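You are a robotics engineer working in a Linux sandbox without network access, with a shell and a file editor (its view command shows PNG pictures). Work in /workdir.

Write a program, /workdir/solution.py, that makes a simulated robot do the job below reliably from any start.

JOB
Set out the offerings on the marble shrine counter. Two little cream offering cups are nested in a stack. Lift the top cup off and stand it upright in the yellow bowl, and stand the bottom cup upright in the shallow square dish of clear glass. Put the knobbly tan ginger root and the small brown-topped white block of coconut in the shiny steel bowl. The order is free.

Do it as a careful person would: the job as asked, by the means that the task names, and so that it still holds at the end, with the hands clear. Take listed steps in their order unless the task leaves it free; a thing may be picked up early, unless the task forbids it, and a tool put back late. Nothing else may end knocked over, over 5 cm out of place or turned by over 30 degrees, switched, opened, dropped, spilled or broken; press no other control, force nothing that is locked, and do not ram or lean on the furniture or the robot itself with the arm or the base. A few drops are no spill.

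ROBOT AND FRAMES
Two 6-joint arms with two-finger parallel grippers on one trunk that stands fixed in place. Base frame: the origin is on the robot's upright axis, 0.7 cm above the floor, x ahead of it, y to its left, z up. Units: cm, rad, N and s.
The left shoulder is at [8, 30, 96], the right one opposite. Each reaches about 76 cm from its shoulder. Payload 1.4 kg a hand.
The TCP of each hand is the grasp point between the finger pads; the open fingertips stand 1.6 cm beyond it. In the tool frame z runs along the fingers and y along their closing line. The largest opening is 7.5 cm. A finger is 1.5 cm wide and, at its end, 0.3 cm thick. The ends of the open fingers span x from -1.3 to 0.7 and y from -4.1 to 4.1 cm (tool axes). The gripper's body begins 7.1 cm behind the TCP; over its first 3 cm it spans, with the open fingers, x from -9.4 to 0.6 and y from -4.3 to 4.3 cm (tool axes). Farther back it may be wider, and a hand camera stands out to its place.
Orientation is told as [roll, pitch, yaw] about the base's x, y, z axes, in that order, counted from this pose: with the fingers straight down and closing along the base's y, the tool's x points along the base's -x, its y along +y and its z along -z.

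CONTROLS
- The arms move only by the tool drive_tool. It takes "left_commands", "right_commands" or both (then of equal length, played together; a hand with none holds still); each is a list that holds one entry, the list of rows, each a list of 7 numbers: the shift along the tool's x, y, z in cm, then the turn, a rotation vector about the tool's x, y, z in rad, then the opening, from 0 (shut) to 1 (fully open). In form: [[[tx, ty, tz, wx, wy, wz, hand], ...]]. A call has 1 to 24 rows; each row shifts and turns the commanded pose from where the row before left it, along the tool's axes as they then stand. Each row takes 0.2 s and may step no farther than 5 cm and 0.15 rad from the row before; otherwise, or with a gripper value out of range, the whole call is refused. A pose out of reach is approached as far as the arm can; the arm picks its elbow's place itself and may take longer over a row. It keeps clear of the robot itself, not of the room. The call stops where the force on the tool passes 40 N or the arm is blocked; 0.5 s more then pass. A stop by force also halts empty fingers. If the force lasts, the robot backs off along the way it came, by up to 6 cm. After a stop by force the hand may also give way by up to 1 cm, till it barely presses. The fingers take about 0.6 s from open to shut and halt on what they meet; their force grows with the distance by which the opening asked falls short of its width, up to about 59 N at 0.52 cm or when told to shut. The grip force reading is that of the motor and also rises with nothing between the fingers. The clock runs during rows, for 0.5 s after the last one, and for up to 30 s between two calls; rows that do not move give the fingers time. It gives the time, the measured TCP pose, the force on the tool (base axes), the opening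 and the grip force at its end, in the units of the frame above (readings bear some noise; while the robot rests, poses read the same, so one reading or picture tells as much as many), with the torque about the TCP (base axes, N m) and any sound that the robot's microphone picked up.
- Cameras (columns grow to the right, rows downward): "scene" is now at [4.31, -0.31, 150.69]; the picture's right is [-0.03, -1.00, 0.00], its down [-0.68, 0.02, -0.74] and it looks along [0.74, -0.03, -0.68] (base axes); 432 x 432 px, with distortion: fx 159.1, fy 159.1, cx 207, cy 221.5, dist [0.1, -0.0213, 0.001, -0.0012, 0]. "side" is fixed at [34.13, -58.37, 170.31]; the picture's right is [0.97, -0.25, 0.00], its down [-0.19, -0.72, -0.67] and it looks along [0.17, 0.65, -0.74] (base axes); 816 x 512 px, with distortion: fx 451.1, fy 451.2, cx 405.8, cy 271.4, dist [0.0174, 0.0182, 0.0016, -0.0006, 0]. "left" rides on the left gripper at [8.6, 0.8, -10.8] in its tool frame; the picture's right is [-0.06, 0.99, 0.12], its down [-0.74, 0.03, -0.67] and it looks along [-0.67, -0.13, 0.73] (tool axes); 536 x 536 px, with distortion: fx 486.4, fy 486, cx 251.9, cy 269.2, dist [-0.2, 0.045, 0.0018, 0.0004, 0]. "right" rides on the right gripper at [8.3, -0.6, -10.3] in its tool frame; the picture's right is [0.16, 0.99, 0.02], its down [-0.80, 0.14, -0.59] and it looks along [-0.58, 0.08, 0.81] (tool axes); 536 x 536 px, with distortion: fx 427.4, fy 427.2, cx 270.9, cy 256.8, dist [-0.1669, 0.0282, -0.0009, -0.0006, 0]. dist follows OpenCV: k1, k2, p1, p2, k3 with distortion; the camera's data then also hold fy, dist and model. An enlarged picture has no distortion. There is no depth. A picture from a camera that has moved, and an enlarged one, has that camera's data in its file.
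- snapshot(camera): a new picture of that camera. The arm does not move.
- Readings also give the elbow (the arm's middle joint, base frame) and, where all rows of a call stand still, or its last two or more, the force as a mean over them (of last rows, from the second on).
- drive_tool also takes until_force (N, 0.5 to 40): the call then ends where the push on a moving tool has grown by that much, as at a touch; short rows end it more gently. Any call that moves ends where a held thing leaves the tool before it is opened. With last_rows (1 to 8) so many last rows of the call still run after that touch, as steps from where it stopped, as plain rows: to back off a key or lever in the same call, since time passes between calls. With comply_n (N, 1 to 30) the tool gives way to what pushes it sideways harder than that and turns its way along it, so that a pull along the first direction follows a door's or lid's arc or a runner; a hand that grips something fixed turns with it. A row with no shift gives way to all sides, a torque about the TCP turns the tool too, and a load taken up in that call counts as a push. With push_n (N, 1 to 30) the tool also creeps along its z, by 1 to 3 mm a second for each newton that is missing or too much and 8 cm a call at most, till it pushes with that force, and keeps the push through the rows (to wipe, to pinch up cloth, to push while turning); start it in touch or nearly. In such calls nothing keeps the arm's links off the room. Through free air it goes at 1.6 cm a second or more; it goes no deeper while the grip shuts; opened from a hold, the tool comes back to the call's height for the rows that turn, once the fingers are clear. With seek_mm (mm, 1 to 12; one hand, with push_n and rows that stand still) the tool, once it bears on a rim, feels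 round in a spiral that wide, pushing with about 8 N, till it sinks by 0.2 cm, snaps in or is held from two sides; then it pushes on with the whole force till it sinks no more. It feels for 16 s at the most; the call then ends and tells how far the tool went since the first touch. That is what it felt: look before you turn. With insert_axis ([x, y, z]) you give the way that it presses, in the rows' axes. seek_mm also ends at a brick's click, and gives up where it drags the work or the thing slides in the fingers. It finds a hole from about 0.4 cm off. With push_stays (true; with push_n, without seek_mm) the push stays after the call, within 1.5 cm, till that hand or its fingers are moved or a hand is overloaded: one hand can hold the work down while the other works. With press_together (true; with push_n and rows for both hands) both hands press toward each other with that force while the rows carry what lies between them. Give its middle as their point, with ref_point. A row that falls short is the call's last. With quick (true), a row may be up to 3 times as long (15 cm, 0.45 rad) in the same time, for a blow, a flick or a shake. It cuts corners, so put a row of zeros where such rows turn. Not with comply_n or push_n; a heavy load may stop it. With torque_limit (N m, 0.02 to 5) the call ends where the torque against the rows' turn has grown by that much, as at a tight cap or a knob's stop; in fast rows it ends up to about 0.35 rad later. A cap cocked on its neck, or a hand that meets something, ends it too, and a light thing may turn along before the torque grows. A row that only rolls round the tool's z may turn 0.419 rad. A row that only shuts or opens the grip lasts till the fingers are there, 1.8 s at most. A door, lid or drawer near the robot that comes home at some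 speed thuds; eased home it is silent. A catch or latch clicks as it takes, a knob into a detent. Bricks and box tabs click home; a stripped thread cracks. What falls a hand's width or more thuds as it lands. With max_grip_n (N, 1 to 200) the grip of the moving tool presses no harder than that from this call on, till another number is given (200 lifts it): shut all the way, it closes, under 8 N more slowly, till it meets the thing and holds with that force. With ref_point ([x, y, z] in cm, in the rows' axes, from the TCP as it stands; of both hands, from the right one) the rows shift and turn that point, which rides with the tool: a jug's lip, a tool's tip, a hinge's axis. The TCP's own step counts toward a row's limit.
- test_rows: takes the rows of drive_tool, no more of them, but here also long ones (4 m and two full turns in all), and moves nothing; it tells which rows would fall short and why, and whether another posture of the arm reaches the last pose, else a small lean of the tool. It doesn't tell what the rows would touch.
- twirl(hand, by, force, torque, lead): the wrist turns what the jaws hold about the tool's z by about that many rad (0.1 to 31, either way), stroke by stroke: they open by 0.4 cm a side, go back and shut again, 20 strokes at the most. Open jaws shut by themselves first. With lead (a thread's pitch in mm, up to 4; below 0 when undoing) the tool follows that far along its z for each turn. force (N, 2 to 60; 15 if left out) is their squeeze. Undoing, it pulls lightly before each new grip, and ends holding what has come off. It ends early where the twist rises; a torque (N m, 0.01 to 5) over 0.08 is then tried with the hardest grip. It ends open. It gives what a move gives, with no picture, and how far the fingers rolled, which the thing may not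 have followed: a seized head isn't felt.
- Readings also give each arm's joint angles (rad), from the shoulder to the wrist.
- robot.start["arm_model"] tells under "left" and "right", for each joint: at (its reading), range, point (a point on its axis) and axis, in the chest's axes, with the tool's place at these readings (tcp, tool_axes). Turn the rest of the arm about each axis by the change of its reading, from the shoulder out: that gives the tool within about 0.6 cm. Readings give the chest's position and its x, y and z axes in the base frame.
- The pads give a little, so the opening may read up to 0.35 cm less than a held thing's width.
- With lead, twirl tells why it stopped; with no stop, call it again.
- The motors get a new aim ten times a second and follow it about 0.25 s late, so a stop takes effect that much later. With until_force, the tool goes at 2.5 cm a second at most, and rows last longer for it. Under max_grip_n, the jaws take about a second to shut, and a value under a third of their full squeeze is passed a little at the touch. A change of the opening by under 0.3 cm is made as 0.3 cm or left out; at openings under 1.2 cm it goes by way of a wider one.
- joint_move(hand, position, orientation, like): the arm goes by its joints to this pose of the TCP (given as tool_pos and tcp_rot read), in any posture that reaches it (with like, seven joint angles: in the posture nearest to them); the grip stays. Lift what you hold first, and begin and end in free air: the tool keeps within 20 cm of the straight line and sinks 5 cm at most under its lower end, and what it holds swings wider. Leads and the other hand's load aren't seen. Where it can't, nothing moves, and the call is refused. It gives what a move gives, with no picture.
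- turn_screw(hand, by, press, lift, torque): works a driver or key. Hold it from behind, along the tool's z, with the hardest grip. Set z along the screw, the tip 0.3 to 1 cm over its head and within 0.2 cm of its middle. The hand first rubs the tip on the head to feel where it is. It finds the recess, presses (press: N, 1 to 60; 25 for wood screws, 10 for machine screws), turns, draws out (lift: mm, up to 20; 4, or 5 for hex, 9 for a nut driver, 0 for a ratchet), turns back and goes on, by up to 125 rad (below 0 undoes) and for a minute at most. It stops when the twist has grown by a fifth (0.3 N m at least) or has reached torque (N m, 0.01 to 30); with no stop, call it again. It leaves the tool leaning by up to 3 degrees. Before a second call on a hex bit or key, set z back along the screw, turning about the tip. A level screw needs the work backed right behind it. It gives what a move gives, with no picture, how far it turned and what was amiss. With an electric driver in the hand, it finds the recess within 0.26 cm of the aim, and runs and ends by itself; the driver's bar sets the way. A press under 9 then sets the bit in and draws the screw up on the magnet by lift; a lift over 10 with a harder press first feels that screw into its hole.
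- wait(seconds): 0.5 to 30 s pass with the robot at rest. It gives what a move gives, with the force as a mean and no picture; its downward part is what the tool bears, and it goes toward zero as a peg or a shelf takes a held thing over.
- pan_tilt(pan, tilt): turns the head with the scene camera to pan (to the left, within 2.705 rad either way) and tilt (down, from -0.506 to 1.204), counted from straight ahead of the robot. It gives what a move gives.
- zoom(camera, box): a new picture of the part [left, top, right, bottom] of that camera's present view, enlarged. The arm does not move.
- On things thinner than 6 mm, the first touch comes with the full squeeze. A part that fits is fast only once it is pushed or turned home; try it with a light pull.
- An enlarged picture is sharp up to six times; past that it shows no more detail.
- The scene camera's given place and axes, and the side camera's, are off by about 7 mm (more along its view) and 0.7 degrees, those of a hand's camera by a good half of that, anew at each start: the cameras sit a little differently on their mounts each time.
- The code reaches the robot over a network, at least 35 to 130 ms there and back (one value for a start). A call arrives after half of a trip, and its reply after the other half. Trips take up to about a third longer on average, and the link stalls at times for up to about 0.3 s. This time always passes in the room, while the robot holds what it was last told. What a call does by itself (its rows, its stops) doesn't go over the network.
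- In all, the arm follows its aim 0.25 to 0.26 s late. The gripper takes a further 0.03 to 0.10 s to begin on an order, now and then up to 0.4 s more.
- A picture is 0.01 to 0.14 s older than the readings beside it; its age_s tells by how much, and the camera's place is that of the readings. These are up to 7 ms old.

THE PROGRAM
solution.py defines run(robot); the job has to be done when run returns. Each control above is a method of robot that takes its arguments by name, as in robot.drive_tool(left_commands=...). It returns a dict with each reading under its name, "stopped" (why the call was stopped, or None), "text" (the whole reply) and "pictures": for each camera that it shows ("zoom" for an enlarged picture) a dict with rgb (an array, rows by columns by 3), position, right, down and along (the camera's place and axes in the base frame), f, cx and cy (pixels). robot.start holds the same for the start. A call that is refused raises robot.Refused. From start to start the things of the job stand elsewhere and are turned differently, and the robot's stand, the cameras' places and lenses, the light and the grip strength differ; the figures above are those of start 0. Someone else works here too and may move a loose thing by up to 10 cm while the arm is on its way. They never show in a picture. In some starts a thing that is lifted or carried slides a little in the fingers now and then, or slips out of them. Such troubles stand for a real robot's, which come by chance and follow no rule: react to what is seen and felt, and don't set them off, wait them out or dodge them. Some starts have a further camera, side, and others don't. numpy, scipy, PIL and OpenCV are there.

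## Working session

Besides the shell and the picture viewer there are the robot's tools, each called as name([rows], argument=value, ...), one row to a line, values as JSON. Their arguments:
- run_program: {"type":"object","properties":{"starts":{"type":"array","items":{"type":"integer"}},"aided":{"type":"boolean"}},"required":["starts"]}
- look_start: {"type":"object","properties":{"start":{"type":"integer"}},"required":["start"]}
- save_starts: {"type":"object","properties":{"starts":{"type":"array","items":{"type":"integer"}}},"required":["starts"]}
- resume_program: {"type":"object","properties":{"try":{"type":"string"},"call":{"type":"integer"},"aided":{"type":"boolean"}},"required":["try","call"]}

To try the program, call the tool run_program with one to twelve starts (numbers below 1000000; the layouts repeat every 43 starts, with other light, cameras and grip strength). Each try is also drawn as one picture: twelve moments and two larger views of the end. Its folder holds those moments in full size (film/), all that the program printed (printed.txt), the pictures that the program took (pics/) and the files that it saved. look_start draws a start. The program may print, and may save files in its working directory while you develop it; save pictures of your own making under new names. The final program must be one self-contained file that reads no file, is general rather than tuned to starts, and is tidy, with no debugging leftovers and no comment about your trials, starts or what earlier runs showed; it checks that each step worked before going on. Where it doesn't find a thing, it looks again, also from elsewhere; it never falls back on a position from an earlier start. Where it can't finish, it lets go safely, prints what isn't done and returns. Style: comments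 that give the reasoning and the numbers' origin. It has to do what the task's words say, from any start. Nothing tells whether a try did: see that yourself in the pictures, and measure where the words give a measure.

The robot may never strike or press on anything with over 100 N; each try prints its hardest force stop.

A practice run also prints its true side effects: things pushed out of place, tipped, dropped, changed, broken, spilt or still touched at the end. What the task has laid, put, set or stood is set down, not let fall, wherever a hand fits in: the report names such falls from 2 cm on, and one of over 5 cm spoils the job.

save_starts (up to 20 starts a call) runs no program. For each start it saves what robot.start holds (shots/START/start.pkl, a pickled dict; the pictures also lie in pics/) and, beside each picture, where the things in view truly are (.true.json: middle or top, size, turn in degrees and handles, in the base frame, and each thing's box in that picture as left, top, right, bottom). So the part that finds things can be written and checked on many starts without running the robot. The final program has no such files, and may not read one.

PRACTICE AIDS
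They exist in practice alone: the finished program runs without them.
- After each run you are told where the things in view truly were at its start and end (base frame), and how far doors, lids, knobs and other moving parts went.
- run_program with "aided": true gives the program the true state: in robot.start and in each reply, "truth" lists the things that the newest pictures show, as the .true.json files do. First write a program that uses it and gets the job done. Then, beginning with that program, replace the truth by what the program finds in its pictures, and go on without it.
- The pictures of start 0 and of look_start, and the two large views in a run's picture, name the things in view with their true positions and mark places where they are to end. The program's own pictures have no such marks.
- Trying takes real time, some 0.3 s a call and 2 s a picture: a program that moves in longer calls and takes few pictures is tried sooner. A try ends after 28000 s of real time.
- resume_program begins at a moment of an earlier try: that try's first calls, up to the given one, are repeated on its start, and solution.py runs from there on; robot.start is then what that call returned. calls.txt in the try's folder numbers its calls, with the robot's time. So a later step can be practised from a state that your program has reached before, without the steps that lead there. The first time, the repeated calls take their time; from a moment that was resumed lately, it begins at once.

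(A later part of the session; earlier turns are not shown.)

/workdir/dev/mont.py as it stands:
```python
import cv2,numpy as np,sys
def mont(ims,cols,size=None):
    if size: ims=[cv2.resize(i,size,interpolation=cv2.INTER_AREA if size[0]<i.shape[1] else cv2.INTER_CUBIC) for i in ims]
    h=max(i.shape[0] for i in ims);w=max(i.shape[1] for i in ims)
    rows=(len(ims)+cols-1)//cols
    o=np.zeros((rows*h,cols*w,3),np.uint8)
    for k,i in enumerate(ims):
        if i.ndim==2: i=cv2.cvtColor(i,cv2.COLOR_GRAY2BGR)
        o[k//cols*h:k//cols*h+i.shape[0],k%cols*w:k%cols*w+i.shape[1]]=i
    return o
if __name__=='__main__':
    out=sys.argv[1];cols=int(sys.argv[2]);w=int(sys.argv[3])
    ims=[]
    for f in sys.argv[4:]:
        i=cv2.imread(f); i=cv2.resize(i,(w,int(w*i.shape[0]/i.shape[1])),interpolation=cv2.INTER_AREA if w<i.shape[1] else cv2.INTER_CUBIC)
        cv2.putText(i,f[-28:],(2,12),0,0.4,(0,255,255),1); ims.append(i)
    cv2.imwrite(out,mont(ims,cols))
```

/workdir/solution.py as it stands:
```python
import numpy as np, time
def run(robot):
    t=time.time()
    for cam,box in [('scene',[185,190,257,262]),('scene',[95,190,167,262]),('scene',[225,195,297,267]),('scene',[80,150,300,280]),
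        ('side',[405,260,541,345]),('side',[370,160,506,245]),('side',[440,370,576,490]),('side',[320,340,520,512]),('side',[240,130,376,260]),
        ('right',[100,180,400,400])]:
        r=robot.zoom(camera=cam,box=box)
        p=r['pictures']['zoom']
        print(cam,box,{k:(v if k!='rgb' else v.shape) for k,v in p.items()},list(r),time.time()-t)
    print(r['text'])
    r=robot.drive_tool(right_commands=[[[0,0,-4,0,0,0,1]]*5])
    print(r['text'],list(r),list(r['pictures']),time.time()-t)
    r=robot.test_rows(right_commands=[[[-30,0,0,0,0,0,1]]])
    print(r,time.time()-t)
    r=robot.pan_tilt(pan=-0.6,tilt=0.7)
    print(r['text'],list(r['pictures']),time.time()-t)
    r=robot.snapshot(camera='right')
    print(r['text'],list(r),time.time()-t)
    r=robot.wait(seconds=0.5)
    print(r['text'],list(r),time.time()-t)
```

run_program(starts=[0], aided=true)

```text
start 0: the program ran to its end; ended at 5 s after 15 calls; force stops 0; side effects: none; picture: runs/003_start0/film.png
truly, at the start (base frame, cm): offering cup middle [56.4, -3.5, 97.3], turned -174.0 degrees; yellow dish middle [67.2, -5.9, 97.4], turned 78.0 degrees; offering cup middle [56.4, -3.5, 96.1], turned -174.0 degrees; glass ashtray middle [56.4, -30.9, 95.7], turned 178.0 degrees; fresh ginger root middle [56.5, 27.2, 95.4], turned -103.0 degrees; weighing bowl middle [66.1, 13.5, 97.1], turned -99.0 degrees; dried coconut piece middle [59.4, 41.8, 95.1], turned -78.0 degrees; incense bowl middle [55.7, 54.6, 98.9], turned -175.0 degrees; pagoda ornament middle [68.6, 36.5, 105.8], turned -175.0 degrees; pagoda ornament middle [77.7, -25.8, 109.8], turned -127.0 degrees
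truly, at the end (base frame, cm): offering cup middle [56.4, -3.5, 97.3], turned -174.0 degrees; yellow dish middle [67.2, -5.9, 97.4], turned 78.0 degrees; offering cup middle [56.4, -3.5, 96.1], turned -174.0 degrees; glass ashtray middle [56.4, -30.9, 95.7], turned 178.0 degrees; fresh ginger root middle [56.5, 27.2, 95.4], turned -103.0 degrees; weighing bowl middle [66.1, 13.5, 97.1], turned -99.0 degrees; dried coconut piece middle [59.4, 41.8, 95.1], turned -78.0 degrees; incense bowl middle [55.7, 54.6, 98.9], turned -175.0 degrees; pagoda ornament middle [77.7, -25.8, 109.8], turned -127.0 degrees; pagoda ornament middle [68.6, 36.5, 105.8], turned -175.0 degrees
e bowl', 'centre': [55.7, 54.6, 98.9], 'size': [16.0, 15.2, 9.1], 'yaw': -175.0, 'tilt': 0, 'foot_top_z': [94.3, 103.4]}, {'name': 'pagoda ornament', 'centre': [77.7, -25.8, 109.8], 'size': [11.9, 11.9, 31.0], 'yaw': -127.0, 'tilt': 0, 'foot_top_z': [94.3, 125.3]}, {'name': 'pagoda ornament', 'centre': [68.6, 36.5, 105.8], 'size': [11.3, 11.3, 23.0], 'yaw': -175.0, 'tilt': 0, 'foot_top_z': [94.3, 117.3]}], 'pictures': {}} 6.902104139328003
time_s: 3.8
left_tool_pos: [30.6, 30.03, 88.45]
left_tcp_rot: [-0.007, -0.003, 0.0]
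left_ft_force: [0.4, 0.2, 0.4]
left_wrist_torque: [0.01, 0.02, 0.0]
left_width: 7.49
left_finger_force: 0.0
left_joint angles: [-0.005, 0.138, 0.0, 2.066, 0.934, 1.564, -0.005]
left_elbow: [11.59, 30.01, 122.19]
right_tool_pos: [39.4, -29.92, 100.99]
right_tcp_rot: [0.005, -0.007, 0.005]
right_ft_force: [-1.9, 0.6, -2.2]
right_wrist_torque: [0.0, -0.02, 0.01]
right_width: 7.49
right_finger_force: 0.1
right_joint angles: [0.0, 0.428, 0.0, 1.183, 1.525, 1.566, -0.005]
right_elbow: [18.9, -30.0, 119.99]
chest position: [0.0, -0.0, 95.98]
chest axes: [[1.0, 0.0, 0.0], [0.0, 1.0, 0.0], [0.0, 0.0, 1.0]]
head pan, tilt: [-0.6, 0.7] [] 8.138137817382812
taken ['stopped', 'text', 'taken', 'truth', 'pictures'] 8.70620846748352
time_s: 4.9
left_tool_pos: [30.6, 30.03, 88.45]
left_tcp_rot: [-0.007, -0.003, 0.0]
left_ft_force: [0.0, 1.4, 0.0]
left_mean force: [0.13, 0.21, 0.11]
left_wrist_torque: [-0.02, 0.01, -0.01]
left_width: 7.49
left_finger_force: 0.1
left_joint angles: [-0.005, 0.138, 0.0, 2.066, 0.934, 1.564, -0.005]
left_elbow: [11.59, 30.01, 122.19]
right_tool_pos: [39.4, -29.92, 100.99]
right_tcp_rot: [0.005, -0.007, 0.005]
right_ft_force: [-1.9, 0.5, -2.1]
right_mean force: [-2.21, 0.42, -1.51]
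right_wrist_torque: [0.03, -0.02, -0.02]
right_width: 7.49
right_finger_force: 0.0
right_joint angles: [0.0, 0.428, 0.0, 1.183, 1.525, 1.566, -0.005]
right_elbow: [18.9, -30.0, 119.99]
chest position: [0.0, -0.0, 95.98]
chest axes: [[1.0, 0.0, 0.0], [0.0, 1.0, 0.0], [0.0, 0.0, 1.0]]
head pan, tilt: [-0.6, 0.7] ['stopped', 'text', 'time_s', 'left_tool_pos', 'left_tcp_rot', 'left_ft_force', 'left_mean force', 'left_wrist_torque', 'left_width', 'left_finger_force', 'left_joint angles', 'left_elbow', 'right_tool_pos', 'right_tcp_rot', 'right_ft_force', 'right_mean force', 'right_wrist_torque', 'right_width', 'right_finger_force', 'right_joint angles', 'right_elbow', 'chest position', 'chest axes', 'head pan, tilt', 'truth', 'pictures'] 9.712650537490845
```

```bash
cd /workdir; ls -R runs/003_start0; cut -c1-700 runs/003_start0/printed.txt | head -60; cat runs/003_start0/calls.txt; python3 dev/mont.py dev/m.png 3 600 $(ls runs/003_start0/pics/*zoom*.png | head -9)
```

```text
runs/003_start0:
calls.txt
film
film.png
pics
printed.txt
solution.py

runs/003_start0/film:
00_0s.png
01_0s.png
02_0s.png
03_0s.png
04_0s.png
05_0s.png
06_5s.png
07_5s.png
08_5s.png
09_5s.png
10_5s.png
11_5s.png

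runs/003_start0/pics:
000_left.json
000_left.png
000_right.json
000_right.png
000_scene.json
000_scene.png
000_side.json
000_side.png
001_zoom.json
001_zoom.png
002_zoom.json
002_zoom.png
003_zoom.json
003_zoom.png
004_zoom.json
004_zoom.png
005_zoom.json
005_zoom.png
006_zoom.json
006_zoom.png
007_zoom.json
007_zoom.png
008_zoom.json
008_zoom.png
009_zoom.json
009_zoom.png
010_zoom.json
010_zoom.png
014_right.json
014_right.png
scene [185, 190, 257, 262] {'position': array([  4.31,  -0.31, 150.69]), 'right': array([-0.0347, -0.9994,  0.    ]), 'down': array([-0.6771,  0.0235, -0.7355]), 'along': array([ 0.7351, -0.0255, -0.6775]), 'f': 960.3, 'cx': 132.6, 'cy': 189.1, 'age_s': 0.106, 'rgb': (432, 432, 3)} ['stopped', 'text', '6.04 times; it has an f, cx and cy of its own', 'truth', 'pictures'] 0.46814918518066406
scene [95, 190, 167, 262] {'position': array([  4.31,  -0.31, 150.69]), 'right': array([-0.0347, -0.9994,  0.    ]), 'down': array([-0.6771,  0.0235, -0.7355]), 'along': array([ 0.7351, -0.0255, -0.6775]), 'f': 965.5, 'cx': 661.3, 'cy': 189.2, 'age_s': 0.129, 'rgb': (432, 432, 3)} ['stopped', 'text', '6.07 times; it has an f, cx and cy of its own', 'truth', 'pictures'] 0.8106958866119385
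scene [225, 195, 297, 267] {'position': array([  4.31,  -0.31, 150.69]), 'right': array([-0.0347, -0.9994,  0.    ]), 'down': array([-0.6771,  0.0235, -0.7355]), 'along': array([ 0.7351, -0.0255, -0.6775]), 'f': 961.4, 'cx': -102.7, 'cy': 159.8, 'age_s': 0.099, 'rgb': (432, 432, 3)} ['stopped', 'text', '6.04 times; it has an f, cx and cy of its own', 'truth', 'pictures'] 1.184065341949463
scene [80, 150, 300, 280] {'position': array([  4.31,  -0.31, 150.69]), 'right': array([-0.0347, -0.9994,  0.    ]), 'down': array([-0.6771,  0.0235, -0.7355]), 'along': array([ 0.7351, -0.0255, -0.6775]), 'f': 325.7, 'cx': 246.7, 'cy': 228.8, 'age_s': 0.122, 'rgb': (432, 432, 3)} ['stopped', 'text', '2.05 times; it has an f, cx and cy of its own', 'truth', 'pictures'] 1.6072571277618408
side [405, 260, 541, 345] {'position': array([ 34.13, -58.37, 170.31]), 'right': array([ 0.9675, -0.2531,  0.    ]), 'down': array([-0.1874, -0.7166, -0.6719]), 'along': array([ 0.17  ,  0.65  , -0.7407]), 'f': 2707.9, 'cx': 4.9, 'cy': 68.5, 'age_s': 0.099, 'rgb': (510, 816, 3)} ['stopped', 'text', '6.00 times; it has an f, cx and cy of its own', 'truth', 'pictures'] 2.2592015266418457
side [370, 160, 506, 245] {'position': array([ 34.13, -58.37, 170.31]), 'right': array([ 0.9675, -0.2531,  0.    ]), 'down': array([-0.1874, -0.7166, -0.6719]), 'along': array([ 0.17  ,  0.65  , -0.7407]), 'f': 2707.5, 'cx': 215.0, 'cy': 668.5, 'age_s': 0.122, 'rgb': (510, 816, 3)} ['stopped', 'text', '6.00 times; it has an f, cx and cy of its own', 'truth', 'pictures'] 2.8653364181518555
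side [440, 370, 576, 490] {'position': array([ 34.13, -58.37, 170.31]), 'right': array([ 0.9675, -0.2531,  0.    ]), 'down': array([-0.1874, -0.7166, -0.6719]), 'along': array([ 0.17  ,  0.65  , -0.7407]), 'f': 1934.4, 'cx': -28.6, 'cy': -420.4, 'age_s': 0.112, 'rgb': (510, 816, 3)} ['stopped', 'text', '4.29 times; it has an f, cx and cy of its own', 'truth', 'pictures'] 3.497431993484497
side [320, 340, 520, 512] {'position': array([ 34.13, -58.37, 170.31]), 'right': array([ 0.9675, -0.2531,  0.    ]), 'down': array([-0.1874, -0.7166, -0.6719]), 'along': array([ 0.17  ,  0.65  , -0.7407]), 'f': 1352.5, 'cx': 365.3, 'cy': -205.1, 'age_s': 0.102, 'rgb': (510, 816, 3)} ['stopped', 'text', '3.00 times; it has an f, cx and cy of its own', 'truth', 'pictures'] 4.180257320404053
side [240, 130, 376, 260] {'position': array([ 34.13, -58.37, 170.31]), 'right': array([ 0.9675, -0.2531,  0.    ]), 'down': array([-0.1874, -0.7166, -0.6719]), 'along': array([ 0.17  ,  0.65  , -0.7407]), 'f': 1771.7, 'cx': 790.8, 'cy': 554.8, 'age_s': 0.125, 'rgb': (510, 816, 3)} ['stopped', 'text', '3.93 times; it has an f, cx and cy of its own', 'truth', 'pictures'] 4.88629937171936
right [100, 180, 400, 400] {'position': array([ 31.18, -30.57,  98.65]), 'right': array([-0.1682,  0.9857, -0.0097]), 'down': array([0.7969, 0.1418, 0.5872]), 'along': array([ 0.5803,  0.091 , -0.8093]), 'f': 730.9, 'cx': 306.7, 'cy': 207.0, 'age_s': 0.099, 'rgb': (536, 536, 3)} ['stopped', 'text', '1.71 times; it has an f, cx and cy of its own', 'truth', 'pictures'] 5.361380577087402
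1.71 times; it has an f, cx and cy of its own
time_s: 2.2
left_tool_pos: [30.6, 30.03, 88.45]
left_tcp_rot: [-0.007, -0.003, 0.0]
left_ft_force: [0.1, -0.1, 1.0]
left_wrist_torque: [-0.03, 0.0, -0.02]
left_width: 7.49
left_finger_force: 0.1
left_joint angles: [-0.005, 0.138, 0.0, 2.066, 0.934, 1.564, -0.005]
left_elbow: [11.59, 30.01, 122.19]
right_tool_pos: [39.4, -29.93, 100.99]
right_tcp_rot: [0.005, -0.007, 0.005]
right_ft_force: [-2.5, 0.4, -1.6]
right_wrist_torque: [-0.03, -0.03, -0.04]
right_width: 7.49
right_finger_force: 0.1
right_joint angles: [0.0, 0.428, 0.0, 1.183, 1.525, 1.566, -0.005]
right_elbow: [18.9, -30.0, 119.99]
right hand out of reach, approached as far as the arm can: row 4 (row 4: joint 4 at its end (1 is at the shoulder); short by 3.4 cm and 0.0 rad)
right joints allow a turn about the tool's z of: [2.094, -2.094]
chest position: [0.0, -0.0, 95.98]
chest axes: [[1.0, 0.0, 0.0], [0.0, 1.0, 0.0], [0.0, 0.0, 1.0]]
head pan, tilt: [-0.035, 0.745] ['stopped', 'text', 'time_s', 'left_tool_pos', 'left_tcp_rot', 'left_ft_force', 'left_wrist_torque', 'left_width', 'left_finger_force', 'left_joint angles', 'left_elbow', 'right_tool_pos', 'right_tcp_rot', 'right_ft_force', 'right_wrist_torque', 'right_width', 'right_finger_force', 'right_joint angles', 'right_elbow', 'right hand out of reach, approached as far as the arm can', "right joints allow a turn about the tool's z of", 'chest position', 'chest axes', 'head pan, tilt', 'truth', 'pictures'] [] 6.7535083293914795
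{'stopped': None, 'text': 'right hand would fall short: row 1 (row 1: joint 4 at its end (1 is at the shoulder); short by 29.6 cm and 0.0 rad; no clear posture reaches the last pose from here)', 'right hand would fall short': 'row 1 (row 1: joint 4 at its end (1 is at the shoulder); short by 29.6 cm and 0.0 rad; no clear posture reaches the last pose from here)', 'truth': [{'name': 'offering cup', 'centre': [56.4, -3.5, 97.3], 'size': [4.8, 4.6, 3.6], 'yaw': -174.0, 'tilt': 0, 'foot_top_z': [95.5, 99.1]}, {'name': 'yellow dish', 'centre': [67.2, -5.9, 97.4], 'size': [12.0, 11.4, 6.1], 'yaw': 78.0, 'tilt': 0, 'foot_top_z': [94.3, 100.5]}, {'name': 'offering cup', 'centre': [56.4, -3.5, 96.1],
time_s: 3.8
left_tool_pos: [30.6, 30.03, 88.45]
left_tcp_rot: [-0.007, -0.003, 0.0]
left_ft_force: [0.4, 0.2, 0.4]
left_wrist_torque: [0.01, 0.02, 0.0]
left_width: 7.49
left_finger_force: 0.0
left_joint angles: [-0.005, 0.138, 0.0, 2.066, 0.934, 1.564, -0.005]
left_elbow: [11.59, 30.01, 122.19]
right_tool_pos: [39.4, -29.92, 100.99]
right_tcp_rot: [0.005, -0.007, 0.005]
right_ft_force: [-1.9, 0.6, -2.2]
right_wrist_torque: [0.0, -0.02, 0.01]
right_width: 7.49
right_finger_force: 0.1
right_joint angles: [0.0, 0.428, 0.0, 1.183, 1.525, 1.566, -0.005]
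right_elbow: [18.9, -30.0, 119.99]
chest position: [0.0, -0.0, 95.98]
chest axes: [[1.0, 0.0, 0.0], [0.0, 1.0, 0.0], [0.0, 0.0, 1.0]]
head pan, tilt: [-0.6, 0.7] [] 8.138137817382812
taken ['stopped', 'text', 'taken', 'truth', 'pictures'] 8.70620846748352
time_s: 4.9
left_tool_pos: [30.6, 30.03, 88.45]
left_tcp_rot: [-0.007, -0.003, 0.0]
left_ft_force: [0.0, 1.4, 0.0]
left_mean force: [0.13, 0.21, 0.11]
1 0.1 s zoom
2 0.2 s zoom
3 0.2 s zoom
4 0.3 s zoom
5 0.4 s zoom
6 0.5 s zoom
7 0.6 s zoom
8 0.7 s zoom
9 0.8 s zoom
10 0.8 s zoom
11 2.2 s drive_tool
12 2.3 s test_rows
13 3.8 s pan_tilt
14 3.8 s snapshot
15 4.9 s wait
```

View /workdir/dev/m.png

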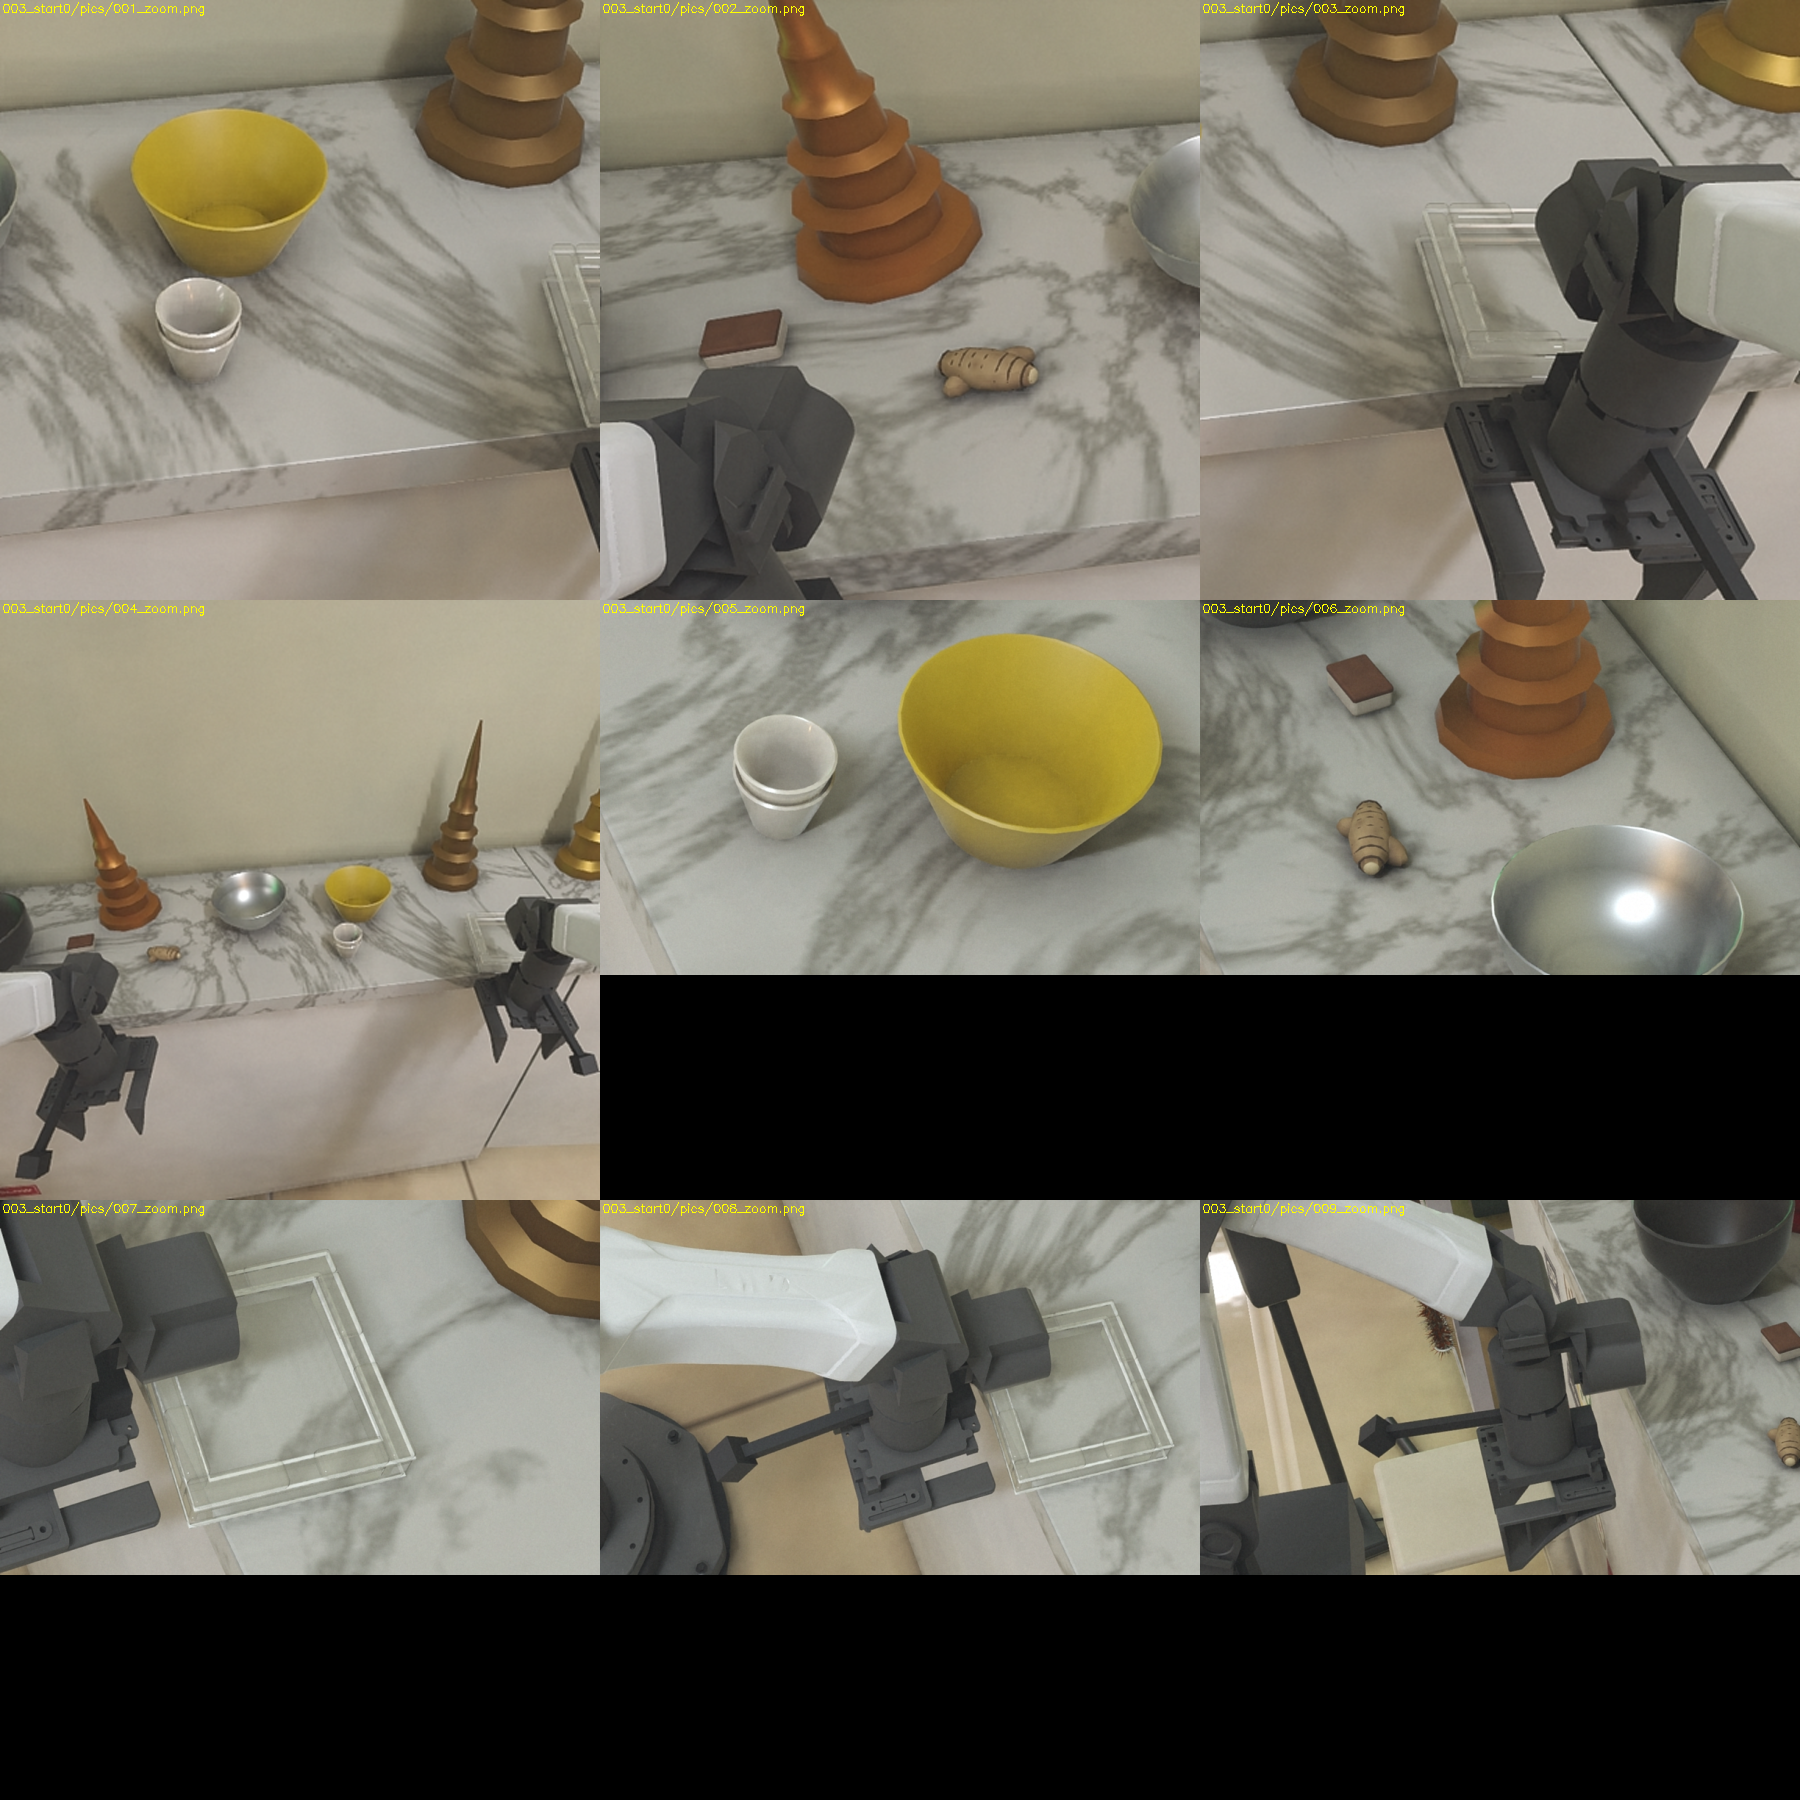

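```bash
cd /workdir; cat > dev/kin.py <<'E'
import numpy as np
from scipy.spatial.transform import Rotation as Rot
SIDE={'left':1.0,'right':-1.0}
UPPER,FORE,FORE_BEND,WRIST,TOOL_Z,TOOL_X=26.4,25.22,0.2402,7.4,16.66,4.4
LO=np.array([-2.5,-1.536,0.035,-1.536,-1.536,-2.059]);HI=np.array([2.5,2.059,3.054,1.536,1.536,2.059])
def fk(hand,q):
    az,q1,q2,q3,psi,rho=q
    u=np.array([np.cos(az),np.sin(az),0]);n=np.array([-np.sin(az),np.cos(az),0]);up=np.array([0,0,1.])
    d=lambda a:np.sin(a)*u+np.cos(a)*up
    p=np.array([6,30*SIDE[hand],96.])+2*u+UPPER*d(q1)+FORE*d(q1+q2-FORE_BEND)
    a=q1+q2+q3
    w=p+WRIST*d(a)
    z=np.cos(psi)*d(a)+np.sin(psi)*n
    x0=d(a+np.pi/2);y0=np.cross(z,x0)
    x=np.cos(rho)*x0+np.sin(rho)*y0
    return w+TOOL_Z*z+TOOL_X*x,np.stack([x,np.cross(z,x),z],1)
def ik(hand,p,R):
    x,z=R[...,0],R[...,2]
    w=p-TOOL_Z*z-TOOL_X*x-np.array([6,30*SIDE[hand],96.])
    az=np.arctan2(w[...,1],w[...,0]);c,s=np.cos(az),np.sin(az)
    zu=z[...,0]*c+z[...,1]*s; zn=-z[...,0]*s+z[...,1]*c
    a=np.arctan2(zu,z[...,2])%(2*np.pi);psi=np.arcsin(np.clip(zn,-1,1))
    r=np.hypot(w[...,0],w[...,1])-2-WRIST*np.sin(a);h=w[...,2]-WRIST*np.cos(a)
    D=np.hypot(r,h)
    bend=np.arccos(np.clip((D**2-UPPER**2-FORE**2)/(2*UPPER*FORE),-1,1))
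    q1=np.arctan2(r,h)-np.arctan2(FORE*np.sin(bend),UPPER+FORE*np.cos(bend))
    q2=bend+FORE_BEND
    x0=np.stack([np.cos(a)*c,np.cos(a)*s,-np.sin(a)],-1);y0=np.cross(z,x0)
    rho=np.arctan2((x*y0).sum(-1),(x*x0).sum(-1))
    return np.stack([az,q1,q2,a-q1-q2,psi,rho],-1),D
R0=np.diag([-1.,1,-1])
def rpy2R(r): return Rot.from_euler('xyz',r).as_matrix()@R0
def R2rpy(R): return Rot.from_matrix(R@R0).as_euler('xyz')
def pose(r,h): return np.array(r[h+'_tool_pos'],float),rpy2R(r[h+'_tcp_rot'])
def ori(yaw,tilt,roll=0):
    return Rot.from_euler('z',yaw).as_matrix()@Rot.from_euler('y',-tilt).as_matrix()@R0@Rot.from_euler('z',roll).as_matrix()
E
cd dev; python3 -c "
from kin import *
import pickle
np.set_printoptions(precision=3,suppress=True)
for s in [0,1,2,15]:
  d=pickle.load(open(f'../shots/{s}/start.pkl','rb'))
  for h in SIDE:
    p,R=pose(d,h);q,D=ik(h,p,R);print(h,q,d[h+'_joint angles'],fk(h,q)[0]-p,d[h+'_tcp_rot'],p)
for tilt in range(0,95,5):
  ok=[]
  for z in [97,100,105,110,115]:
    rr=[r for r in np.arange(10,80,.5) if (lambda q,D:(q>LO).all() and (q<HI).all() and D<51.2)(*ik('right',np.array([8+r,-30,z]),ori(0,np.radians(tilt))))]
    ok.append((float(min(rr)),float(max(rr))) if rr else None)
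  t=np.radians(tilt)
  print(tilt,ok,'cam dz %.1f'%(10.5*np.cos(t)-8.5*np.sin(t)))
"
python3 - <<'E'
import pickle,numpy as np,sys
sys.path.insert(0,'/workdir/dev')
from kin import *
np.set_printoptions(precision=2,suppress=True)
for s in range(32):
  d=pickle.load(open(f'/workdir/shots/{s}/start.pkl','rb'))
  o=''
  for h in SIDE:
    p,R=pose(d,h);c=d['pictures'][h]
    o+=f"{R.T@(c['position']-p)} {R.T@c['along']} {(R.T@c['right'])[0]:.2f} f{c['f']:.0f} k{c['dist'][0]:.2f}   "
  c=d['pictures']['scene']
  print(s,o,c['position'],c['f'],c.get('model'),c['dist'][0])
E
```

```text
left [ 0.004  0.137  2.066  0.936 -0.007  0.006] [-0.003, 0.138, 0.0, 2.066, 0.934, 1.564, -0.005] [-0.  0.  0.] [-0.007, -0.003, -0.002] [30.59 30.01 88.45]
right [ 0.002  0.467  1.63   1.044  0.005 -0.003] [0.002, 0.468, 0.0, 1.63, 1.045, 1.566, -0.003] [0. 0. 0.] [0.005, 0.0, 0.005] [ 39.68 -29.85  88.39]
left [-0.007  0.083  1.529  1.527  0.007  0.003] [0.007, 0.084, 0.0, 1.529, 1.525, 1.578, -0.005] [-0. -0.  0.] [0.007, -0.003, -0.01] [ 30.58  29.96 103.23]
right [-0.632  0.025  1.584  1.529 -0.011 -0.627] [-0.632, 0.024, 0.0, 1.585, 1.529, 1.581, -0.627] [0. 0. 0.] [-0.011, 0.003, -0.005] [ 23.65 -46.33 103.42]
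left [1.022 0.017 1.786 1.336 0.01  1.02 ] [-1.023, 0.017, 0.0, 1.787, 1.335, 1.58, -1.019] [-0.  0.  0.] [0.007, 0.007, 0.002] [15.93 53.71 98.57]
right [ 0.004  0.466  1.629  1.045 -0.005 -0.006] [0.005, 0.466, 0.0, 1.63, 1.044, 1.576, -0.005] [ 0.  0. -0.] [-0.005, -0.002, 0.01] [ 39.72 -29.96  88.45]
left [0.004 0.464 1.604 1.075 0.007 0.006] [-0.003, 0.464, 0.0, 1.606, 1.075, 1.578, -0.005] [ 0.  0. -0.] [0.007, 0.002, -0.002] [39.75 30.27 89.15]
right [-1.029  0.01   1.792  1.333  0.004 -1.025] [-1.028, 0.01, 0.0, 1.794, 1.332, 1.567, -1.025] [ 0. -0.  0.] [-0.003, -0.007, -0.004] [ 15.92 -53.62  98.52]
0 [(10.0, 37.5), (10.0, 33.0), None, None, None] cam dz 10.5
5 [(10.0, 41.0), (10.0, 37.5), (18.0, 25.5), None, None] cam dz 9.7
10 [(10.0, 44.0), (10.0, 41.0), (13.0, 34.0), None, None] cam dz 8.9
15 [(10.0, 46.0), (10.0, 44.5), (10.0, 39.0), None, None] cam dz 7.9
20 [(10.0, 48.5), (10.0, 46.5), (10.0, 42.5), (17.0, 34.0), None] cam dz 7.0
25 [(10.0, 51.0), (10.0, 49.0), (10.0, 45.5), (13.0, 40.0), None] cam dz 5.9
30 [(10.0, 53.0), (10.0, 51.5), (10.0, 48.0), (10.5, 43.5), (19.5, 34.5)] cam dz 4.8
35 [(10.0, 55.5), (10.0, 54.0), (10.0, 50.5), (10.0, 46.0), (14.5, 40.5)] cam dz 3.7
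40 [(10.0, 58.0), (10.0, 56.5), (10.0, 53.0), (10.0, 49.0), (11.5, 43.5)] cam dz 2.6
45 [(10.0, 60.5), (10.0, 59.0), (10.0, 56.0), (10.0, 52.0), (10.0, 46.5)] cam dz 1.4
50 [(10.0, 62.5), (10.0, 61.0), (10.0, 58.5), (10.0, 54.5), (10.0, 50.0)] cam dz 0.2
55 [(10.0, 64.5), (10.0, 63.5), (10.0, 61.0), (10.0, 57.5), (10.0, 53.0)] cam dz -0.9
60 [(12.0, 66.5), (10.5, 65.5), (10.5, 63.0), (10.5, 60.0), (10.5, 56.0)] cam dz -2.1
65 [(14.5, 68.5), (12.0, 67.5), (11.5, 65.5), (11.5, 62.5), (11.5, 58.5)] cam dz -3.3
70 [(17.0, 70.5), (15.0, 69.5), (12.5, 67.5), (12.5, 64.5), (12.5, 61.5)] cam dz -4.4
75 [(19.0, 71.5), (17.0, 71.0), (13.0, 69.0), (13.0, 67.0), (13.0, 63.5)] cam dz -5.5
80 [(20.5, 73.0), (19.0, 72.5), (16.0, 71.0), (14.0, 68.5), (14.0, 66.0)] cam dz -6.5
85 [(28.0, 74.0), (21.0, 73.5), (18.0, 72.0), (14.5, 70.5), (14.5, 67.5)] cam dz -7.6
90 [(31.0, 74.5), (22.0, 74.5), (20.0, 73.0), (16.0, 71.5), (15.0, 69.5)] cam dz -8.5
0 [  8.59   0.74 -10.68] [-0.67 -0.13  0.73] -0.06 f486 k-0.20   [  8.5   -0.64 -10.26] [-0.58  0.08  0.81] 0.16 f427 k-0.17    [  4.31  -0.31 150.69] 159.1 radial 0.1
1 [  7.85   1.12 -10.61] [-0.64 -0.12  0.76] -0.16 f457 k-0.18   [  8.69  -0.83 -10.22] [-0.6   0.1   0.79] 0.13 f434 k-0.15    [  3.19  -0.87 149.09] 211.9 radial 0.1
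2 [  7.7    0.56 -10.23] [-0.6  -0.08  0.8 ] -0.16 f470 k-0.13   [  8.08  -0.42 -10.47] [-0.6   0.09  0.8 ] 0.13 f424 k-0.15    [  3.2    5.19 151.63] 164.9 radial 0.0713
3 [  8.19   1.1  -10.59] [-0.58 -0.03  0.82] -0.11 f396 k-0.13   [  8.73  -0.76 -10.75] [-0.67  0.03  0.74] 0.06 f426 k-0.18    [  4.64  -1.68 151.7 ] 163.2 radial 0.0777
4 [  8.26   0.21 -10.65] [-0.57 -0.09  0.82] -0.18 f428 k-0.16   [  8.81  -0.6  -10.52] [-0.65  0.02  0.76] 0.09 f456 k-0.18    [  4.39  -1.03 150.94] 205.4 radial 0.0587
5 [  8.81   1.42 -10.77] [-0.6  -0.11  0.79] -0.10 f436 k-0.18   [  8.23  -1.15 -10.53] [-0.62  0.01  0.78] -0.01 f443 k-0.17    [  3.5   -1.22 149.54] 193.1 radial 0.0616
6 [  8.07   0.97 -10.3 ] [-0.56 -0.12  0.82] -0.12 f449 k-0.18   [  8.74  -0.62 -10.57] [-0.66  0.02  0.75] 0.06 f453 k-0.16    [  4.45  -0.53 150.99] 196.3 radial 0.1
7 [  8.17   0.65 -10.78] [-0.65 -0.08  0.76] -0.05 f452 k-0.18   [  8.42  -0.25 -10.53] [-0.55 -0.    0.83] 0.15 f495 k-0.16    [  3.7    0.61 149.72] 198.3 radial 0.0922
8 [  8.03   0.57 -10.31] [-0.58 -0.1   0.81] -0.06 f450 k-0.14   [  8.01  -0.58 -10.29] [-0.66  0.1   0.74] 0.13 f400 k-0.14    [  4.84  -1.62 152.22] 162.8 radial 0.0971
9 [  8.1    1.09 -10.77] [-0.67 -0.1   0.74] -0.16 f424 k-0.17   [  8.8   -0.34 -10.32] [-0.54  0.11  0.83] 0.12 f447 k-0.14    [  3.03  -0.01 148.83] 155.9 radial 0.0973
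10 [  8.27   1.18 -10.37] [-0.65 -0.11  0.76] -0.12 f492 k-0.19   [  8.35  -1.11 -10.2 ] [-0.59  0.07  0.8 ] 0.11 f426 k-0.18    [  4.8   -0.28 151.74] 188.0 radial 0.1
11 [  8.91   0.65 -10.78] [-0.62 -0.08  0.78] -0.14 f430 k-0.13   [  8.59  -0.54 -10.83] [-0.55  0.12  0.83] 0.07 f467 k-0.18    [  4.41   0.49 150.88] 202.1 radial 0.1
12 [  8.59   1.15 -10.84] [-0.57 -0.06  0.82] -0.03 f430 k-0.14   [  8.08  -1.3  -10.57] [-0.64  0.11  0.76] 0.09 f477 k-0.18    [  2.83  -0.4  148.62] 165.7 radial 0.0897
13 [  8.42   0.79 -10.59] [-0.56 -0.06  0.83] -0.08 f451 k-0.16   [  8.23  -0.49 -10.33] [-0.64  0.08  0.76] 0.17 f458 k-0.17    [  4.89  -0.52 151.98] 168.4 radial 0.0719
14 [  8.36   0.62 -10.54] [-0.55 -0.04  0.83] -0.04 f412 k-0.16   [  8.86  -0.75 -10.57] [-0.62  0.05  0.78] 0.15 f495 k-0.16    [  4.27   0.22 150.61] 195.5 radial 0.0799
15 [  8.23   1.27 -10.53] [-0.65 -0.04  0.76] -0.12 f448 k-0.16   [  8.13  -0.44 -10.29] [-0.57  0.06  0.82] 0.19 f433 k-0.12    [ -0.25  -7.95 150.97] 180.2 radial 0.08
16 [  8.03   0.86 -10.83] [-0.67 -0.11  0.74] -0.19 f445 k-0.18   [  8.73  -0.9  -10.38] [-0.57  0.08  0.82] 0.14 f406 k-0.12    [  4.04  -0.88 150.28] 169.2 radial 0.0837
17 [  8.88   0.84 -10.78] [-0.62 -0.07  0.78] -0.10 f384 k-0.13   [  7.98  -0.29 -10.4 ] [-0.55  0.1   0.83] 0.05 f413 k-0.14    [  4.46  -0.17 150.99] 208.7 radial 0.1
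18 [  8.72   1.32 -10.67] [-0.61 -0.11  0.78] -0.10 f441 k-0.16   [  8.98  -0.46 -10.73] [-0.58  0.06  0.81] 0.02 f463 k-0.15    [  4.83  -0.59 151.86] 203.3 radial 0.1
19 [  8.16   0.61 -10.79] [-0.61 -0.1   0.79] -0.17 f433 k-0.16   [  8.25  -1.07 -10.61] [-0.62  0.    0.79] 0.11 f429 k-0.20    [  3.76   0.21 149.8 ] 181.9 radial 0.0882
20 [  8.66   0.85 -10.49] [-0.62 -0.08  0.78] -0.04 f408 k-0.16   [  8.1   -0.8  -10.25] [-0.56  0.01  0.83] 0.11 f449 k-0.13    [  5.04   0.36 152.4 ] 155.5 radial 0.088
21 [  8.94   0.72 -10.77] [-0.55 -0.01  0.84] -0.14 f487 k-0.20   [  8.33  -1.06 -10.24] [-0.56  0.09  0.82] 0.04 f496 k-0.18    [  4.43  -1.09 151.05] 174.7 radial 0.1
22 [  8.79   0.86 -10.85] [-0.63 -0.09  0.77] -0.06 f426 k-0.15   [  8.25  -0.85 -10.8 ] [-0.56  0.01  0.83] 0.06 f428 k-0.15    [  5.08  -1.02 152.71] 163.2 radial 0.0993
23 [  8.03   0.2  -10.41] [-0.66 -0.06  0.75] -0.08 f476 k-0.17   [  8.8   -1.25 -10.62] [-0.57  0.02  0.82] 0.12 f470 k-0.20    [  5.05   0.33 152.43] 163.9 radial 0.0822
24 [  8.12   0.76 -10.27] [-0.64 -0.1   0.76] -0.04 f513 k-0.20   [  8.51  -0.75 -10.57] [-0.61  0.05  0.79] 0.02 f485 k-0.20    [  4.5    0.58 151.1 ] 202.5 radial 0.0772
25 [  7.79   1.36 -10.26] [-0.57 -0.12  0.81] -0.22 f442 k-0.13   [  8.45  -1.24 -10.62] [-0.58  0.1   0.81] 0.07 f476 k-0.15    [  4.75   0.91 151.69] 192.6 radial 0.1
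26 [  8.4    0.66 -10.36] [-0.54 -0.11  0.83] -0.16 f408 k-0.14   [  8.13  -0.57 -10.58] [-0.54  0.09  0.83] 0.17 f484 k-0.18    [  3.9    0.29 150.01] 178.6 radial 0.0755
27 [  8.61   0.93 -10.71] [-0.58 -0.07  0.81] -0.04 f473 k-0.19   [  8.62  -0.74 -10.56] [-0.66  0.06  0.75] 0.12 f458 k-0.18    [  3.69   0.97 149.75] 202.9 radial 0.1
28 [  7.9    0.39 -10.24] [-0.61 -0.03  0.79] -0.07 f428 k-0.15   [  8.6   -0.51 -10.58] [-0.6   0.08  0.8 ] 0.19 f474 k-0.16    [  3.36  -0.42 149.25] 163.5 radial 0.1
29 [  8.35   1.35 -10.48] [-0.55 -0.02  0.84] -0.00 f470 k-0.20   [  7.92  -0.26 -10.33] [-0.64  0.09  0.77] 0.06 f441 k-0.18    [  3.2   -0.97 149.11] 192.5 radial 0.1
30 [  8.38   1.11 -10.8 ] [-0.61  0.    0.79] -0.13 f393 k-0.13   [  9.06  -0.34 -10.58] [-0.59  0.08  0.81] 0.12 f403 k-0.16    [  4.16  -1.66 150.69] 206.7 radial 0.1
31 [  7.89   0.61 -10.56] [-0.6  -0.09  0.8 ] -0.04 f423 k-0.13   [  8.84  -0.46 -10.53] [-0.55  0.02  0.84] 0.09 f433 k-0.20    [  2.2    5.03 149.93] 170.2 radial 0.1
```

```bash
cd /workdir; cat > dev/mov.py <<'E'
class Arm:
    def __init__(s,robot,hand):
        s.robot,s.hand=robot,hand; s.r=robot.start; s.p,s.R=pose(robot.start,hand); s.open=1.0
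    def rows(s,poses,**kw):
        rows=[]
        for p,R in poses:
            rows.append([*(s.R.T@(p-s.p)),*Rot.from_matrix(s.R.T@R).as_rotvec(),s.open]); s.p,s.R=p,R
        for i in range(0,len(rows),24):
            s.r=s.robot.drive_tool(**{s.hand+'_commands':[[[float(v) for v in r] for r in rows[i:i+24]]]},**kw)
            if s.r['stopped']: print('STOP',s.r['stopped'])
            for k in s.r:
                if 'reach' in k: print(k,s.r[k])
        return s.r
    def joints(s,p,R,**kw):
        q0,_=ik(s.hand,s.p,s.R);q1,D=ik(s.hand,np.array(p,float),R)
        if D>51.5 or (q1<LO).any() or (q1>HI).any(): print('bad',q1,D)
        n=int(max(np.abs(q1-q0).max()/0.06,np.linalg.norm(p-s.p)/3,Rot.from_matrix(s.R.T@R).magnitude()/.1))+1
        return s.rows([fk(s.hand,q0+(q1-q0)*t) for t in np.linspace(0,1,n+1)[1:]],**kw)
    def line(s,p,step=2,**kw):
        p0=s.p;p=np.array(p,float);n=int(np.linalg.norm(p-p0)/step)+1
        return s.rows([(p0+(p-p0)*t,s.R) for t in np.linspace(0,1,n+1)[1:]],**kw)
    def show(s,tag=''):
        p,R=pose(s.r,s.hand)
        print(tag,'t',s.r['time_s'],'cmd',s.p.round(2),'err',(p-s.p).round(2),np.degrees(Rot.from_matrix(R@s.R.T).as_rotvec()).round(1),'F',s.r[s.hand+'_ft_force'],'T',s.r[s.hand+'_wrist_torque'],'w',s.r[s.hand+'_width'],s.r[s.hand+'_finger_force'])
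def project(c,P):
    d=np.asarray(P,float)-c['position'];z=d@c['along'];x=d@c['right']/z;y=d@c['down']/z
    if 'dist' in c:
        k1,k2,p1,p2,k3=c['dist'];r2=x*x+y*y;g=1+k1*r2+k2*r2*r2+k3*r2**3
        x,y=x*g+2*p1*x*y+p2*(r2+2*x*x),y*g+p1*(r2+2*y*y)+2*p2*x*y
    return np.stack([c['cx']+c['f']*x,c['cy']+c.get('fy',c['f'])*y],-1)
def zoom_at(robot,name,c,P,half):
    u,v=project(c,P);h=half*c['f']/((np.array(P)-c['position'])@c['along'])
    H,W=c['rgb'].shape[:2]
    return robot.zoom(camera=name,box=[int(max(u-h,0)),int(max(v-h,0)),int(min(u+h,W)),int(min(v+h,H))])['pictures']['zoom']
E
cat > dev/e1.py <<'E'
def run(robot):
    import os,sys
    print(os.getcwd(),os.path.exists('/workdir/dev/kin.py'))
    a=Arm(robot,'right');rad=np.radians
    a.joints([30,-30,112],ori(0,rad(60)));a.show()
    for i in range(2): a.rows([(a.p,a.R)]);a.show('zero')
    for i in range(6): a.line(a.p+[0,0,.15]);a.show('up')
    for i in range(6): a.line(a.p-[0,0,.15]);a.show('dn')
    robot.pan_tilt(pan=-0.6,tilt=0.6);c=robot.snapshot(camera='scene')['pictures']['scene']
    # profile views: tool axes aligned with the line of sight
    P=np.array([48,-30,132.])
    v=P-c['position'];v/=np.linalg.norm(v)
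    z=np.array([1,0,.6]);z-=v*(z@v);z/=np.linalg.norm(z)
    for x in [v,np.cross(v,z)]:
      for sg in [1,-1]:
        R=np.stack([sg*x,np.cross(z,sg*x),z],1)
        q,D=ik('right',P+z*4,R);print(q,D)
        if abs(q[5])>2.05: continue
        a.joints(P+z*4,R);a.show()
        zoom_at(robot,'scene',c,a.p-z*10,18);zoom_at(robot,'scene',c,a.p-z*3,7)
        a.open=0;a.rows([(a.p,a.R)]);a.show('shut')
        zoom_at(robot,'scene',c,a.p-z*10,18);zoom_at(robot,'scene',c,a.p-z*3,7);robot.snapshot(camera='right')
        a.open=1;a.rows([(a.p,a.R)]);a.show('open')
    a.joints([50,-22,115],ori(0.2,rad(80)));a.show()
    a.joints([70,-17,108],ori(0.2,rad(80)));a.show()
    for i in range(16):
        a.line(a.p-[0,0,.5]);a.show('cam');p,R=pose(a.r,'right');print('   camz',(p+R@[8.5,-.6,-10.3])[2]-94.3)
        if a.r['right_ft_force'][2]>12: break
    zoom_at(robot,'side',robot.start['pictures']['side'],a.p-[8,0,3],12);robot.snapshot(camera='right')
    a.line(a.p+[0,0,8]);a.show()
E
cat dev/kin.py dev/mov.py dev/e1.py > solution.py
```

```text
(no output)
```

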